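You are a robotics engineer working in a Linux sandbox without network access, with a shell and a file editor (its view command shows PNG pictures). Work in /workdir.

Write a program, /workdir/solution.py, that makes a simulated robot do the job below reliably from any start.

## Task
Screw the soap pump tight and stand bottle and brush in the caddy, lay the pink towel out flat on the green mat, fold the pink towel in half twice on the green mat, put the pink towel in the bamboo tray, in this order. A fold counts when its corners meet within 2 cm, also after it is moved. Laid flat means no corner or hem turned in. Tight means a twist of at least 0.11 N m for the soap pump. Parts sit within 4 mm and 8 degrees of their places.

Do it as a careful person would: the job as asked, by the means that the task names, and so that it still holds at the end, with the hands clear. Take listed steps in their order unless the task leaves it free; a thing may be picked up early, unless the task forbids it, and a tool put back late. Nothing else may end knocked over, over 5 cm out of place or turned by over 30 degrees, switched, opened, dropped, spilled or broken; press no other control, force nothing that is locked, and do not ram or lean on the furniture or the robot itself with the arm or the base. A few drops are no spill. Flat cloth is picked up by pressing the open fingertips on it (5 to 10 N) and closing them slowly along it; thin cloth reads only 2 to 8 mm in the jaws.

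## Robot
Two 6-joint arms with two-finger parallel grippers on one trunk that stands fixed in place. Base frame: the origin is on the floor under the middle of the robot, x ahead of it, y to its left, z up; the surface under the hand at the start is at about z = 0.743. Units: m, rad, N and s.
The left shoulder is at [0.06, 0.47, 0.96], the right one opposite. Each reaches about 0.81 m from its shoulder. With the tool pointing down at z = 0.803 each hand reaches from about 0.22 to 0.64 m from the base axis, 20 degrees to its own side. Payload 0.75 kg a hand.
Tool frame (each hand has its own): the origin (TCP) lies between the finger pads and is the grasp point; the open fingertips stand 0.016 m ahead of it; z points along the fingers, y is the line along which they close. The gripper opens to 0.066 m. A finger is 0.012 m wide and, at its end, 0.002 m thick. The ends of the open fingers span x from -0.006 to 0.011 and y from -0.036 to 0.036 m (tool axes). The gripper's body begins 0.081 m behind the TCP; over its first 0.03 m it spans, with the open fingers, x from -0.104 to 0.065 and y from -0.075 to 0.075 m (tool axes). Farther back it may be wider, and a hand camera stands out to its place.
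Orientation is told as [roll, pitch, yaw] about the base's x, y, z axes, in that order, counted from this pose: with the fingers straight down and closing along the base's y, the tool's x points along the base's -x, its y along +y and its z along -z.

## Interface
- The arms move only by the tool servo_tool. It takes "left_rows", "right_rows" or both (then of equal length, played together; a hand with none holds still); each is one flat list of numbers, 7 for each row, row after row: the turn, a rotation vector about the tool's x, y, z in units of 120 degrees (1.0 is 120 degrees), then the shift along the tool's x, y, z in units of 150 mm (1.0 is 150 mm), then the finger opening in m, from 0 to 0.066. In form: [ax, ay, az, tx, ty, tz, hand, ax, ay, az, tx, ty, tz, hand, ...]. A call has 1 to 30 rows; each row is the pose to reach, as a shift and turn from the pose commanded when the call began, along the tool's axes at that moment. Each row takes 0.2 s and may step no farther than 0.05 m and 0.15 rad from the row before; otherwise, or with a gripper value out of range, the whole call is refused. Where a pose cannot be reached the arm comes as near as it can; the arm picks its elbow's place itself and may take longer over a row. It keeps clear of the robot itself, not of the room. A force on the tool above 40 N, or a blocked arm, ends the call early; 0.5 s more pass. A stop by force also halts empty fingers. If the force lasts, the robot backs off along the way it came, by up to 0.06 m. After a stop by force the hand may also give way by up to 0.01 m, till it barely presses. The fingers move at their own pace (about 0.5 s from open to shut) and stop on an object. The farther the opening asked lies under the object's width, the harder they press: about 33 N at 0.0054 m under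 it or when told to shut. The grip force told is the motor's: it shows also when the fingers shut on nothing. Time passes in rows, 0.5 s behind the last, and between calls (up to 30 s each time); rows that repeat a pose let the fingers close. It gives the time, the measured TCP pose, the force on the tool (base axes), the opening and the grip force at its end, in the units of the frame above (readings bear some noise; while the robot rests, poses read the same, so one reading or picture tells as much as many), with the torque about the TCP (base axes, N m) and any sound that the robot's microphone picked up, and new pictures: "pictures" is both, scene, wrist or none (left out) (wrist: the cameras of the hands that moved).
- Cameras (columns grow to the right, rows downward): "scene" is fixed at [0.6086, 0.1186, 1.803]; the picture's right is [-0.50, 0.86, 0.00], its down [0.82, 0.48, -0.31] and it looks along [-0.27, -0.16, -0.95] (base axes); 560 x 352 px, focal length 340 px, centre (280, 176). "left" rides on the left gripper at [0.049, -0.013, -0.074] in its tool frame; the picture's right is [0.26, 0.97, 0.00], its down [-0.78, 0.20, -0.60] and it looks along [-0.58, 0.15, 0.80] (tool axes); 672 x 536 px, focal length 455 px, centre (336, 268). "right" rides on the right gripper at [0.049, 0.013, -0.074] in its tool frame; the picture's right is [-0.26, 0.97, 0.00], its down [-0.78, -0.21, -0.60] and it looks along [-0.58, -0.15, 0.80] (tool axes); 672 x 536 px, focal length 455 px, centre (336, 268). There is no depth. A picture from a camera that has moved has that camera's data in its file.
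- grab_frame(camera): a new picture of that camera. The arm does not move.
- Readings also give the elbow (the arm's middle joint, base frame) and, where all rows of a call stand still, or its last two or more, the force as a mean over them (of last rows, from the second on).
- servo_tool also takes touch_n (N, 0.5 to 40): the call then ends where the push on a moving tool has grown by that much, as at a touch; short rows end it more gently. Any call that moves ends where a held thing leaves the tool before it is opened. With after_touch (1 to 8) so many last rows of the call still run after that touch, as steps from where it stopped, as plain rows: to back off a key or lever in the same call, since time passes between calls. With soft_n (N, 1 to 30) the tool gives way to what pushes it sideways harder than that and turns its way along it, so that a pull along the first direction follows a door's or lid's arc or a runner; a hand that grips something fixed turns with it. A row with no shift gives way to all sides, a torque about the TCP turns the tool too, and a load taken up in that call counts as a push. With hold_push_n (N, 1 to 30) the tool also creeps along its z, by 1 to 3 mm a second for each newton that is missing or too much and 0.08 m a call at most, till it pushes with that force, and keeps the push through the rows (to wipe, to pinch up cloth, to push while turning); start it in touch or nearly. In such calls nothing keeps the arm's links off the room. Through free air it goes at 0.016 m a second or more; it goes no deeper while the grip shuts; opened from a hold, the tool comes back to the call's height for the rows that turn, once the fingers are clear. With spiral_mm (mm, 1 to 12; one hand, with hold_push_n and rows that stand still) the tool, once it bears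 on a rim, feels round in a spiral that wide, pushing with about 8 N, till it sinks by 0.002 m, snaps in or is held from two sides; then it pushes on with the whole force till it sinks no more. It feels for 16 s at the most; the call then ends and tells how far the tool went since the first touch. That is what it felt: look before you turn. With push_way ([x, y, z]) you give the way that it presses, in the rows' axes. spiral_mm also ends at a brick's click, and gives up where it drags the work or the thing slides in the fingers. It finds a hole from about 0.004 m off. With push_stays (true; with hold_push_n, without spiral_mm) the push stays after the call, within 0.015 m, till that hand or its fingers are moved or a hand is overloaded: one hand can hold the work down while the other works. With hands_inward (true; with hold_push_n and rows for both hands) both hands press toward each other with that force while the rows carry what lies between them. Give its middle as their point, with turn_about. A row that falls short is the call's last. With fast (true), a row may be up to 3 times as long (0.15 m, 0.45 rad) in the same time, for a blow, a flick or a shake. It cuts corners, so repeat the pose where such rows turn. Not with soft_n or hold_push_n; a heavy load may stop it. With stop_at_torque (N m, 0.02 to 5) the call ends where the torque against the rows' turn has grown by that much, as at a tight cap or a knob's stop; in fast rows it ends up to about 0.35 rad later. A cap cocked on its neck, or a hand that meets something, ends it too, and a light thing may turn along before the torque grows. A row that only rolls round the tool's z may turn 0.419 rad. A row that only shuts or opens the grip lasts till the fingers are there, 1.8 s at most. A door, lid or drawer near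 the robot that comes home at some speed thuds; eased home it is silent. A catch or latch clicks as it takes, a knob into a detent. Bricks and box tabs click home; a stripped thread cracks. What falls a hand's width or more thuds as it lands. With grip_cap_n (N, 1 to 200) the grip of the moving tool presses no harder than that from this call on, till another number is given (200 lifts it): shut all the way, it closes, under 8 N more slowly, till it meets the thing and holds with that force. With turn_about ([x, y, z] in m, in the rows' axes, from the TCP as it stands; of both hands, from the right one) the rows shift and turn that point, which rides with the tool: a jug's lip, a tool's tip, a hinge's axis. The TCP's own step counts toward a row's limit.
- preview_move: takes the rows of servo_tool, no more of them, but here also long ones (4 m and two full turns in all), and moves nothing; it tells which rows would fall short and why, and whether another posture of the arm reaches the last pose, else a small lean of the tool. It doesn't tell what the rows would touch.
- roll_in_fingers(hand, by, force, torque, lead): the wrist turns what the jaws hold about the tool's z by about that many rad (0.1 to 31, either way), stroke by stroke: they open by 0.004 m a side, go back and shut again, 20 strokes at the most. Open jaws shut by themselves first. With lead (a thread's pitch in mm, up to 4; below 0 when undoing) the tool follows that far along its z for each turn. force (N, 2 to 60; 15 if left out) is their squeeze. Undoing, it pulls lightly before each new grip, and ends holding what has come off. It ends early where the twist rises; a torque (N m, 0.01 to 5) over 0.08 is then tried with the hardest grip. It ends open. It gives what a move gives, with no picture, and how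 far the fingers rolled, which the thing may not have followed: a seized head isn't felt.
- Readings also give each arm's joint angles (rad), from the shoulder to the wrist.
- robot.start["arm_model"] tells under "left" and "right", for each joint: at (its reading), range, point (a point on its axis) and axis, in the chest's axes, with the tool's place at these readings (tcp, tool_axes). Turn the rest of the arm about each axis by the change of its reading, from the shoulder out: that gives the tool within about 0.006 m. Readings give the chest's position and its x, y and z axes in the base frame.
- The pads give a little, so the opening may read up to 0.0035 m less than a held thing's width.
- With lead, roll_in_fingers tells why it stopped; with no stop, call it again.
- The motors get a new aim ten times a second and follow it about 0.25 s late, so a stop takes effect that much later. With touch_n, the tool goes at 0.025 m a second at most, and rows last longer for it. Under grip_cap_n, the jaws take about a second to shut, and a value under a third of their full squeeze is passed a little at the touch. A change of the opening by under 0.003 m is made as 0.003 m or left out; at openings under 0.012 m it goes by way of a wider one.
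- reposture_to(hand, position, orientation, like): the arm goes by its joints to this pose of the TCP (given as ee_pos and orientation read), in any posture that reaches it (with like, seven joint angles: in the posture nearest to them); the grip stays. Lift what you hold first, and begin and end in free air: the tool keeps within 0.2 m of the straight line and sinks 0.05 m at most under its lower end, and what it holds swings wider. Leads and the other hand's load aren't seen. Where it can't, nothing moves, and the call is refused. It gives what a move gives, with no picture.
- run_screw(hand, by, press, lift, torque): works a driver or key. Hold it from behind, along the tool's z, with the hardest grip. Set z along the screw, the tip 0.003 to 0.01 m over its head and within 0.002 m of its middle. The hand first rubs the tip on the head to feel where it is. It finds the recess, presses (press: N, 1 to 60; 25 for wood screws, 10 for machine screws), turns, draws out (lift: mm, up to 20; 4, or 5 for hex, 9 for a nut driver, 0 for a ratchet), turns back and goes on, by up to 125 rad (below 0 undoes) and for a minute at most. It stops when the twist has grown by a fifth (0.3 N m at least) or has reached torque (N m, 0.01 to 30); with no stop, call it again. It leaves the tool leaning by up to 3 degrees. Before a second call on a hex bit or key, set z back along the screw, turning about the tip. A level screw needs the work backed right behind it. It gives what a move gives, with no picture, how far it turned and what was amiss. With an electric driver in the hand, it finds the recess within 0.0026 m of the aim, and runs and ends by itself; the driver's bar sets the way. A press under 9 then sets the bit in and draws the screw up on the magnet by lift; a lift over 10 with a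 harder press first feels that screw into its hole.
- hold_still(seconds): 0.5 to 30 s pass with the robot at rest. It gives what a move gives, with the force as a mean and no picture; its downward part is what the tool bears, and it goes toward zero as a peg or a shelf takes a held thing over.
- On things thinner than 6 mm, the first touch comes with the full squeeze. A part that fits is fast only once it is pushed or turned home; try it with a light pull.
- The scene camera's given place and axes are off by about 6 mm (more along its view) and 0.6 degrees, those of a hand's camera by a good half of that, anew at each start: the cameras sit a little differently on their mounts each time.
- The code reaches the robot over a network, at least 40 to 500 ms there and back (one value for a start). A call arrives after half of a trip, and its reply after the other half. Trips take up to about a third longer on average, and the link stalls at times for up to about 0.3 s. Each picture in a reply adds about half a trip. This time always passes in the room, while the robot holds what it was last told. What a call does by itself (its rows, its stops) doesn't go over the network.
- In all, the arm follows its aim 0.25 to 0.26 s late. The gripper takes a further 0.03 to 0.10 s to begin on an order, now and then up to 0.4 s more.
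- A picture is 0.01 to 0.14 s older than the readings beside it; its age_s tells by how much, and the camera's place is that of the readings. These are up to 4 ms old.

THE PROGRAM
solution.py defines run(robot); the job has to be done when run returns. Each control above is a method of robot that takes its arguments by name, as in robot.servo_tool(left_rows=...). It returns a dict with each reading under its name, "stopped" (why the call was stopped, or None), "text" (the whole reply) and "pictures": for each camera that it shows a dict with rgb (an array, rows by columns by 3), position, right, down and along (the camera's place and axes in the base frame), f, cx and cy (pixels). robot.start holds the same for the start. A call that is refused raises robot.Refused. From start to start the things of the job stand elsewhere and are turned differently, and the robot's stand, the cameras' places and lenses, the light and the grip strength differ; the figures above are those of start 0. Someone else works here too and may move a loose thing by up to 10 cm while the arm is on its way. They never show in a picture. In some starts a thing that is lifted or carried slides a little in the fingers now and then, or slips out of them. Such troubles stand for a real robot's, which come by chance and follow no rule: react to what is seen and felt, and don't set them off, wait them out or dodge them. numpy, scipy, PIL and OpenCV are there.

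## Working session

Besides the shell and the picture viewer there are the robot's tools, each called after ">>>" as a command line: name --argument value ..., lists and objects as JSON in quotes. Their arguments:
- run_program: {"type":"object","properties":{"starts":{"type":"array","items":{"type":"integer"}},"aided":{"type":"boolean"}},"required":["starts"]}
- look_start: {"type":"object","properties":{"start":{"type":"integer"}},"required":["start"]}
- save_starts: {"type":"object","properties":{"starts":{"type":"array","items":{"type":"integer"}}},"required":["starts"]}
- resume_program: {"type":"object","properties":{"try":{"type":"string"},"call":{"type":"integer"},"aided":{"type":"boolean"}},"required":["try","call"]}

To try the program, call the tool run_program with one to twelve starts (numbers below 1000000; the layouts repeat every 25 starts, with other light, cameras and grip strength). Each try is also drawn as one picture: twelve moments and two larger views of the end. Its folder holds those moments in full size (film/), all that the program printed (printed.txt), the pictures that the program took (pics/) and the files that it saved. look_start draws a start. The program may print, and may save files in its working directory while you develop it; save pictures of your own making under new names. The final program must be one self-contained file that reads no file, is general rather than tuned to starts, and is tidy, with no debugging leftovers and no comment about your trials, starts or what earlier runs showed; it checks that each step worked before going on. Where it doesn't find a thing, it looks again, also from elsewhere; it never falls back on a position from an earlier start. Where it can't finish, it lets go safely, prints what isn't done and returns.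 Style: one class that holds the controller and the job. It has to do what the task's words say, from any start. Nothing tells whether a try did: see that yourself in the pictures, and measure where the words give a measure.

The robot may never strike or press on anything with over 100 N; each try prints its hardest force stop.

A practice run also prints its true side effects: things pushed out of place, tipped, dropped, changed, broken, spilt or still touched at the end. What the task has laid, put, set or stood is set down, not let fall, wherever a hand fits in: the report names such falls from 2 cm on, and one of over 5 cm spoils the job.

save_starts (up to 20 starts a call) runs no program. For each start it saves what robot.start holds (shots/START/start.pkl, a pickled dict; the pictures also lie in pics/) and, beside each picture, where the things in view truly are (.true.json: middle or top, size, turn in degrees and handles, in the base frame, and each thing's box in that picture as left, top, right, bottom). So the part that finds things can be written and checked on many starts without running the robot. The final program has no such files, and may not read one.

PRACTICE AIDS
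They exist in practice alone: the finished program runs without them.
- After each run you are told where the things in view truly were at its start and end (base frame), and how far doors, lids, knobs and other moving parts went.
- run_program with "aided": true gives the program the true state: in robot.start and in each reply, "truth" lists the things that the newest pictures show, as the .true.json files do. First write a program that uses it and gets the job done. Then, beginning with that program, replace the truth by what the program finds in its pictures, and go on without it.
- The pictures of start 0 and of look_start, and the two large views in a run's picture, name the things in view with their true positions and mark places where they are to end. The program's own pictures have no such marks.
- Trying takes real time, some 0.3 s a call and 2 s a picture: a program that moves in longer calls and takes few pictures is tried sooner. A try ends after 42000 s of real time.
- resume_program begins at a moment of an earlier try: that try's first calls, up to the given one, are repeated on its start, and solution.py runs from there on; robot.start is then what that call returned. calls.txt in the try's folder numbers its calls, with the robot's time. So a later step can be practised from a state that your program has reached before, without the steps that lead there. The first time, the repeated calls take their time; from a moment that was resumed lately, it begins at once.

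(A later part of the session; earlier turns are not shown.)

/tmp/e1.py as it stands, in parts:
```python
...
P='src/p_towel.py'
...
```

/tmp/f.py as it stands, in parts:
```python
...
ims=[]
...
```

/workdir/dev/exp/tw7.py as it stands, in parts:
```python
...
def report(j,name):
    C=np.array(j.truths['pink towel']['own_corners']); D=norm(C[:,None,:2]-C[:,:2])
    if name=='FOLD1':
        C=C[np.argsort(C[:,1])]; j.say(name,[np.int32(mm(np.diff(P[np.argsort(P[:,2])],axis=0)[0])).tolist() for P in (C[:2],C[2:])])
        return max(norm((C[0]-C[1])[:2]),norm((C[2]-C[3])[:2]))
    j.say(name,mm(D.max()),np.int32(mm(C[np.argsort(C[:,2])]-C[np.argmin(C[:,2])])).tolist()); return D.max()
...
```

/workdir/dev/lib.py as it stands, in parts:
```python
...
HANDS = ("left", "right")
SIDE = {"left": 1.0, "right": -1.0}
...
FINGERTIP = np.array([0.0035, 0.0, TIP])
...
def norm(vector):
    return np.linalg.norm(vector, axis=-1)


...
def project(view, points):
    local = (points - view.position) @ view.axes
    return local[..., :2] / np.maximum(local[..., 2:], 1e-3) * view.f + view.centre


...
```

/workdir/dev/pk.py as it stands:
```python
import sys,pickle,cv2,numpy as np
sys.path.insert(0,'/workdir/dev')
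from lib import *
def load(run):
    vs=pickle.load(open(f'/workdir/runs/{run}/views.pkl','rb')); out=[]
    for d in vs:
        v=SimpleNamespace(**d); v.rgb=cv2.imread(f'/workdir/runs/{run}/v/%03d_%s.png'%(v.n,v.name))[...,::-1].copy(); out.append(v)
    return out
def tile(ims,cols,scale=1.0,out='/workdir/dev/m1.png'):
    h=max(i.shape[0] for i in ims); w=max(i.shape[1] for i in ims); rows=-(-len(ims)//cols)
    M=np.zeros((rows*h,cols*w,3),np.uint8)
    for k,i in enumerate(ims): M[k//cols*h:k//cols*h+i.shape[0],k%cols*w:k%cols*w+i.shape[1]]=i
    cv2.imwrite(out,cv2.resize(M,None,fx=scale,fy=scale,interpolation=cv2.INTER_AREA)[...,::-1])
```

View /workdir/dev/m1.png

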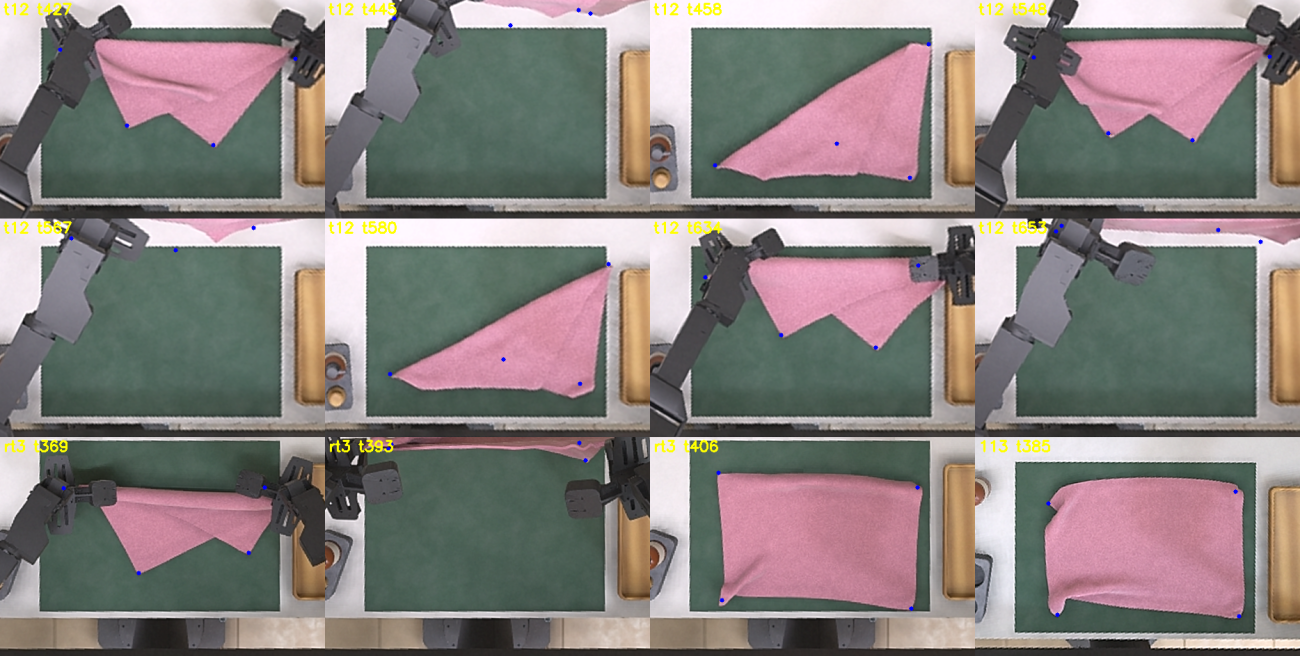

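```bash
cd /workdir; cat > /tmp/f1.py <<'EOF'
import re,glob,sys,numpy as np,ast
for r in sorted(glob.glob('/workdir/runs/%s_*'%sys.argv[1])):
    L=open(r+'/log.txt').read().split('\n')
    for i,l in enumerate(L):
        if '] corners ' in l:
            seen=np.array(ast.literal_eval(l.split('corners ')[1])); T=[]; W=[]
            for m in L[i:]:
                if 'TOWEL' in m: T.append((np.array(ast.literal_eval(m[m.index('[['):m.index(']]')+2])),np.array(ast.literal_eval(m[m.index('tips ')+5:m.rindex(']]')+2]))))
                if '] width' in m: W=m.split('width ')[1].split(']')[0]
                if 'FOLD1' in m or 'RETRY' in m: break
            if len(T)<4: continue
            order=[np.argmin(np.linalg.norm(T[0][0][:,:2]-s,axis=1)) for s in seen]  # nearL nearR farL farR
            C=[t[0][order] for t in T]
            f=lambda a:str(np.int32(np.round(a)).tolist()).replace(' ','')
            print(r.split('start')[1],W,'see',f(seen-C[0][:,:2]),'size',f(C[0][2:,0]-C[0][:2,0]),f(C[0][::2,1]-C[0][1::2,1]))
            print('    base lift',f(C[1][:2,:2]-C[0][:2,:2]),'placed',f(C[2][:2,:2]-C[0][:2,:2]),'end',f(C[3][:2,:2]-C[0][:2,:2]))
            print('    top-tip lift',f(C[1][2:]-T[1][1]),'placed',f(C[2][2:]-T[2][1]),'end',f(C[3][2:]-T[2][1]),' top-base',f(C[3][2:]-C[3][:2]))
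EOF
python3 /tmp/f1.py 022
```

```text
109 [4.2, 4.2 see [[-9,-1],[-2,-1],[-2,6],[1,0]] size [290,295] [435,427]
    base lift [[5,0],[4,0]] placed [[5,0],[3,0]] end [[5,0],[3,1]]
    top-tip lift [[5,10,1],[2,-10,14]] placed [[5,11,2],[0,-9,15]] end [[-37,15,2],[-43,-5,-7]]  top-base [[-5,-10,14],[-2,8,6]]
110 [5.4, 4.7 see [[-3,8],[-6,2],[1,2],[1,2]] size [294,292] [429,437]
    base lift [[3,2],[8,-4]] placed [[3,2],[7,-4]] end [[5,3],[7,-4]]
    top-tip lift [[8,12,7],[7,-13,10]] placed [[8,11,8],[7,-14,11]] end [[-27,11,-1],[-41,-11,-11]]  top-base [[10,-6,3],[-7,8,4]]
110 [4.0, 8.6 see [[-8,4],[-9,4],[-4,4],[-2,1]] size [287,290] [436,429]
    base lift [[1,0],[7,1]] placed [[1,0],[7,1]] end [[1,0],[6,1]]
    top-tip lift [[8,14,4],[8,-19,1]] placed [[8,14,4],[9,-19,2]] end [[-35,15,3],[-35,-15,4]]  top-base [[0,-7,15],[-4,3,18]]
111 [3.8, 4.7 see [[-4,7],[-1,-6],[4,-1],[7,-1]] size [291,289] [411,434]
    base lift [[6,6],[6,-7]] placed [[6,5],[6,-7]] end [[6,5],[6,-7]]
    top-tip lift [[4,15,3],[4,-4,17]] placed [[4,15,3],[4,-4,19]] end [[-30,13,6],[-38,-6,-7]]  top-base [[5,-2,19],[-2,2,5]]
114 [6.4, 4.5 see [[-1,7],[0,-3],[4,2],[8,0]] size [296,291] [425,437]
    base lift [[9,5],[6,-3]] placed [[9,5],[2,-3]] end [[9,5],[1,-2]]
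    top-tip lift [[3,10,1],[1,-18,5]] placed [[4,11,1],[1,-17,6]] end [[-43,9,-1],[-42,-17,-11]]  top-base [[-9,-10,12],[5,-4,7]]
115 [7.0, 3.8 see [[-3,7],[-4,1],[8,3],[6,2]] size [279,273] [413,436]
    base lift [[3,1],[0,-3]] placed [[3,1],[-6,-5]] end [[3,2],[-7,-5]]
    top-tip lift [[5,14,0],[3,-15,4]] placed [[6,14,0],[3,-14,4]] end [[-40,12,2],[-38,-16,3]]  top-base [[-1,5,16],[7,-4,14]]
116 [5.3, 5.7 see [[1,7],[5,-1],[6,7],[13,3]] size [296,293] [428,437]
    base lift [[4,4],[4,-3]] placed [[4,4],[4,-3]] end [[4,4],[3,-3]]
    top-tip lift [[1,8,4],[-3,-17,2]] placed [[2,9,4],[-4,-15,2]] end [[-30,9,-1],[-37,-13,2]]  top-base [[12,-9,13],[11,1,15]]
117 [5.1, 4.0 see [[8,2],[3,-7],[12,0],[9,-3]] size [294,292] [422,435]
    base lift [[10,6],[7,-5]] placed [[9,7],[6,-6]] end [[9,7],[6,-6]]
    top-tip lift [[-4,13,14],[-2,-12,3]] placed [[-5,11,13],[-2,-13,4]] end [[-54,10,-12],[-39,-12,-1]]  top-base [[-10,-15,2],[5,-3,14]]
118 [5.4, 4.8 see [[-4,0],[-1,-3],[0,2],[4,3]] size [292,295] [430,438]
    base lift [[3,1],[9,-4]] placed [[3,1],[9,-4]] end [[3,1],[9,-4]]
    top-tip lift [[6,16,3],[6,-12,14]] placed [[6,15,4],[5,-12,15]] end [[-29,15,1],[-41,-11,-8]]  top-base [[9,-6,7],[-5,3,5]]
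3 [5.6, 7.5 see [[1,7],[-1,0],[3,2],[4,3]] size [296,289] [423,437]
    base lift [[8,7],[3,-3]] placed [[8,7],[3,-3]] end [[8,7],[3,-3]]
    top-tip lift [[5,11,5],[4,-12,10]] placed [[5,11,6],[4,-11,10]] end [[-31,10,3],[-39,-11,-5]]  top-base [[8,-8,15],[4,3,9]]
```

```bash
cd /workdir; cat > /tmp/v.py <<'EOF'
import sys,re,glob; sys.path.insert(0,"/workdir/dev")
from pk import *
# v.py RUN pattern offset camera(hand|scene) cols scale crop  : first picture after each log line that matches
pat,off,cam,cols,sc=sys.argv[2],int(sys.argv[3]),sys.argv[4],int(sys.argv[5]),float(sys.argv[6]); crop=int(sys.argv[7]) if len(sys.argv)>7 else 0; k0=int(sys.argv[8]) if len(sys.argv)>8 else 0; ims=[]
for r in sorted(glob.glob('/workdir/runs/%s_*'%sys.argv[1])):
    run=r.split('/')[-1]; ts=[float(m[1]) for m in re.finditer(r'\[ *([\d.]+)\] '+pat,open(r+'/log.txt').read())]
    if not ts: continue
    vs=[SimpleNamespace(**d) for d in pickle.load(open(r+'/views.pkl','rb')) if (d['name']=='scene')==(cam=='scene')]
    for t in ts:
        i=[i for i,v in enumerate(vs) if v.t>t+.06]
        if not i or i[0]+off>=len(vs): continue
        v=vs[i[0]+off]; im=cv2.imread(r+'/v/%03d_%s.png'%(v.n,v.name))[...,::-1].copy(); im=np.clip(im*(200/v.white),0,255).astype(np.uint8)
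        T=[x for x in (v.truth or []) if x['name']=='pink towel']; P=np.array([[336,268]])
        if T:
            C=np.array(T[0]['own_corners']); P=project(v,C[np.argsort(C[:,2])])
            for p,c in zip(P,[(0,0,255),(0,200,200),(255,255,0),(255,255,255)]): cv2.circle(im,tuple(np.int32(p)),2,c,-1)
        if crop:
            c=P[np.argsort(norm(P-[336,268]))[:2]].mean(0); im=cv2.getRectSubPix(im,(crop,crop),tuple(map(float,c)))
        cv2.putText(im,f'{run[9:]} t{v.t:.0f} n{v.n}',(5,20),0,.6,(255,255,0),2); ims.append(im)
print(len(ims)); tile(ims[k0:k0+20],cols,sc)
EOF
python3 /tmp/v.py 022 "option across" 0 hand 5 .9 300
```

```text
10
```

View /workdir/dev/m1.png

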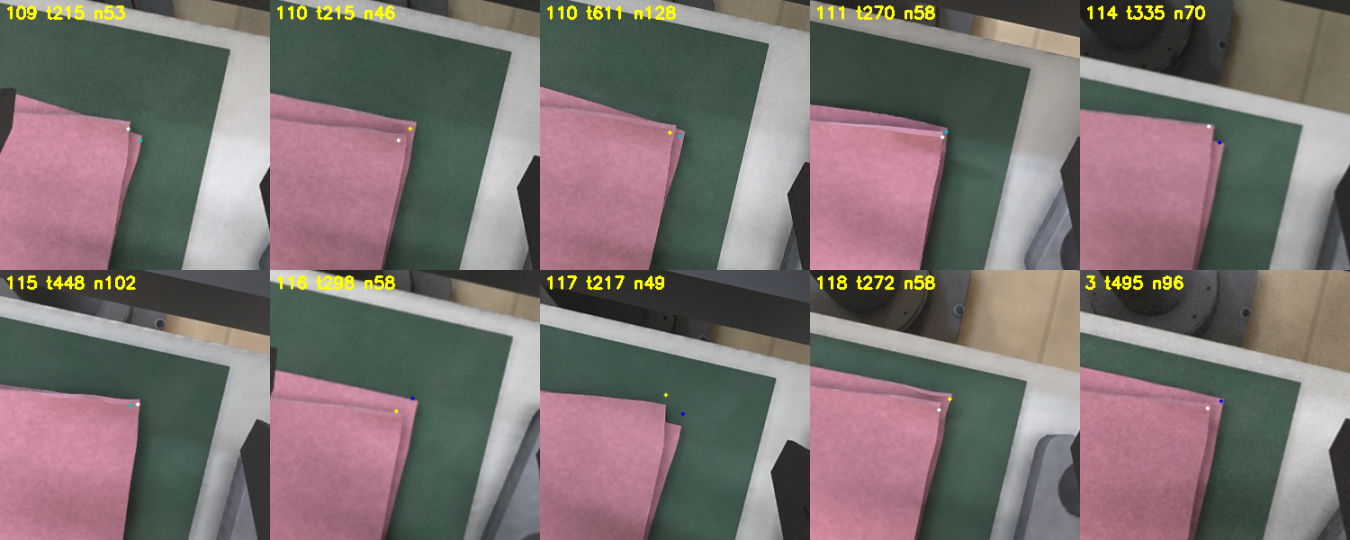

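```bash
cd /workdir; python3 /tmp/v.py 022 "(?:FOLD2|MOVED)" 0 hand 5 .68 400
```

```text
27
```

View /workdir/dev/m1.png

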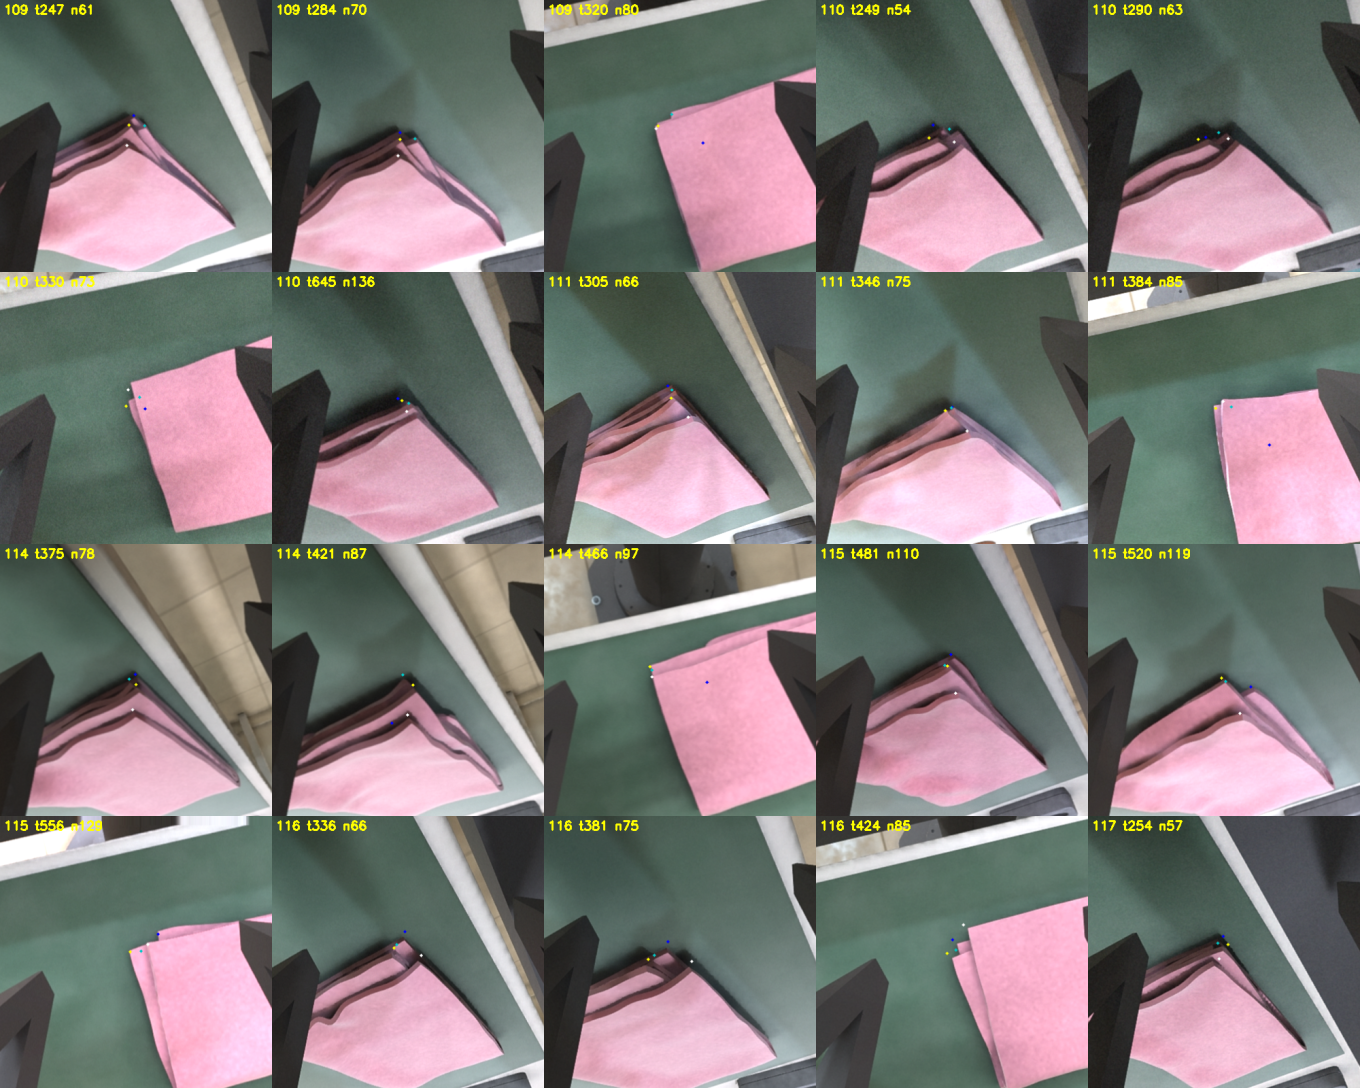

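```bash
cd /workdir; cat > /tmp/f2.py <<'EOF'
import sys,re,glob,ast; sys.path.insert(0,"/workdir/dev")
from pk import *
rows=[]
for r in sorted(glob.glob('/workdir/runs/02[12]_*')+glob.glob('/workdir/runs/%s_*'%sys.argv[1])):
    L=open(r+'/log.txt').read().split('\n'); vs=None
    for i,l in enumerate(L):
        m=re.match(r'\[ *([\d.]+)\] width \[([\d.]+), ([\d.]+)\]',l)
        if not m or 'TOWEL' not in L[i+1]: continue
        vs=vs or pickle.load(open(r+'/views.pkl','rb')); t=float(m[1]); d=[d for d in vs if d['t']>=t-.06 and d['name']=='scene'][0]
        C=np.array([x for x in d['truth'] if x['name']=='pink towel'][0]['own_corners'])
        pr=[x for x in L[i-3:i] if 'press' in x]
        for k,h in enumerate(HANDS):
            p,R=d['pose'][h]; tip=p+R@FINGERTIP; c=C[np.argmin(norm(C-tip))]; side=1 if tip[0]>.38 else -1
            ac=R[:,1]*np.sign(R[0,1])*side
            e=ast.literal_eval(pr[-1].split('press ')[1].split(' rise')[0].replace('[ ','[').replace('  ',' ').replace('  ',' ').replace(' ]',']').replace(' ',',').replace(',]',']').replace('[,','[').replace(',,',',')) if pr else [0,0]
            rows.append((round(-ac[2],2),round(abs(R[2,0]),2),side,h[0],r[14:],t,float(m[2+k]),np.int32((c-tip)*1000*[side,SIDE[h],1]).tolist(),e[k]))
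for x in sorted(rows): print(*x)
EOF
python3 /tmp/f2.py none | awk '$5 ~ /^022/'
```

```text
-0.1 0.01 1 r 022_start3 445.5 8.9 [0, 15, 1] 0.9
0.08 0.01 1 r 022_start118 604.5 6.5 [3, 11, 0] 0.9
0.08 0.02 1 r 022_start114 317.2 4.5 [0, 17, 4] 4.0
0.08 0.06 1 l 022_start110 595.2 4.0 [7, 13, 3] -0.4
0.09 0.0 1 l 022_start110 134.8 9.0 [11, 17, 0] -0.2
0.09 0.0 1 l 022_start116 209.7 9.2 [1, 11, 1] 0.1
0.09 0.0 1 l 022_start118 190.5 9.5 [6, 14, -1] 1.0
0.09 0.0 1 l 022_start118 256.3 5.4 [5, 15, 2] 1.5
0.09 0.0 1 l 022_start118 604.5 7.1 [6, 12, -2] 1.3
0.09 0.0 1 r 022_start109 168.1 8.4 [2, 18, 1] 0.5
0.09 0.0 1 r 022_start110 559.7 8.6 [7, 16, 0] -0.6
0.09 0.0 1 r 022_start111 583.7 4.2 [1, 10, 0] 0.9
0.09 0.0 1 r 022_start114 245.8 4.2 [12, 19, -14] 4.0
0.09 0.01 1 l 022_start109 200.9 4.2 [4, 9, 0] 1.3
0.09 0.01 1 l 022_start110 198.9 5.4 [7, 11, 6] -0.2
0.09 0.01 1 l 022_start110 559.7 4.0 [7, 12, 2] -0.2
0.09 0.01 1 l 022_start111 583.7 4.7 [2, 18, -3] 3.6
0.09 0.01 1 l 022_start114 245.8 3.8 [1, 22, 0] 2.4
0.09 0.01 1 l 022_start114 317.2 6.4 [2, 9, 0] 0.4
0.09 0.01 1 l 022_start115 433.1 7.0 [5, 13, 0] 0.2
0.09 0.01 1 l 022_start116 280.7 5.3 [0, 7, 3] 0.4
0.09 0.01 1 l 022_start117 200.1 5.1 [-4, 12, 13] -0.5
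0.09 0.01 1 l 022_start3 479.4 5.6 [4, 10, 4] 0.5
0.09 0.01 1 r 022_start109 200.9 4.2 [1, 9, 13] 0.8
0.09 0.01 1 r 022_start110 134.8 5.4 [12, 20, -15] 2.1
0.09 0.01 1 r 022_start110 595.2 8.6 [7, 18, 1] -0.5
0.09 0.01 1 r 022_start111 254.9 4.7 [3, 3, 17] 0.8
0.09 0.01 1 r 022_start116 209.7 4.2 [6, 21, -12] 3.3
0.09 0.01 1 r 022_start117 200.1 4.0 [-2, 11, 2] 0.7
0.09 0.01 1 r 022_start118 190.5 8.8 [8, 15, -3] 0.8
0.09 0.01 1 r 022_start118 256.3 4.8 [5, 11, 13] -0.2
0.09 0.01 1 r 022_start3 417.7 4.8 [7, 11, -15] 4.0
0.09 0.01 1 r 022_start3 479.4 7.5 [3, 11, 9] 1.4
0.1 0.0 -1 l 022_start116 240.7 6.0 [3, 9, 3] 0.1
0.1 0.0 -1 r 022_start110 163.4 4.0 [-3, 16, 0] 0.1
0.1 0.0 -1 r 022_start118 219.8 4.1 [0, 9, 17] 0.8
0.1 0.0 1 l 022_start109 168.1 8.4 [5, 15, 0] 1.1
0.1 0.0 1 l 022_start111 254.9 3.8 [3, 14, 2] 1.5
0.1 0.0 1 l 022_start3 417.7 9.7 [6, 12, 0] 0.4
0.1 0.0 1 r 022_start110 198.9 4.7 [6, 12, 9] -0.4
0.1 0.0 1 r 022_start115 433.1 3.8 [2, 14, 3] 1.1
0.1 0.0 1 r 022_start116 280.7 5.7 [-3, 16, 1] 0.8
0.1 0.01 -1 l 022_start114 277.7 4.2 [3, 15, 5] 0.4
0.1 0.01 -1 l 022_start3 445.5 4.3 [0, 12, 6] 0.2
0.11 0.01 -1 l 022_start110 163.4 5.4 [0, 14, 12] -0.8
0.11 0.01 -1 l 022_start118 219.8 5.4 [-1, 15, -3] 0.8
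0.11 0.01 -1 r 022_start114 277.7 9.0 [2, 19, 0] 1.6
0.11 0.01 -1 r 022_start116 240.7 5.3 [7, 21, 3] 1.1
```

```bash
cd /workdir/dev; wc -l src/*.py exp/tw7.py devbase.py; cat build.sh
```

```text
   302 src/a_head.py
   235 src/b_things.py
   141 src/c_cloth.py
   334 src/j_motion.py
   456 src/m_things.py
   427 src/p_towel.py
    41 exp/tw7.py
    82 devbase.py
  2018 total
#!/bin/bash
# build.sh [experiment]  -> solution.py
cd /workdir/dev
for f in /workdir/runs/*/cal_*.pkl; do [ -f "$f" ] && cp -n "$f" cal/$(basename $f | sed 's/^cal_//'); done
cat src/[a-y]_*.py > lib.py
if [ -n "$1" ]; then cat lib.py devbase.py exp/$1.py > ../solution.py; else cat lib.py src/z_run.py > ../solution.py; fi
python3 -m py_compile ../solution.py && echo built $1 $(date)
```

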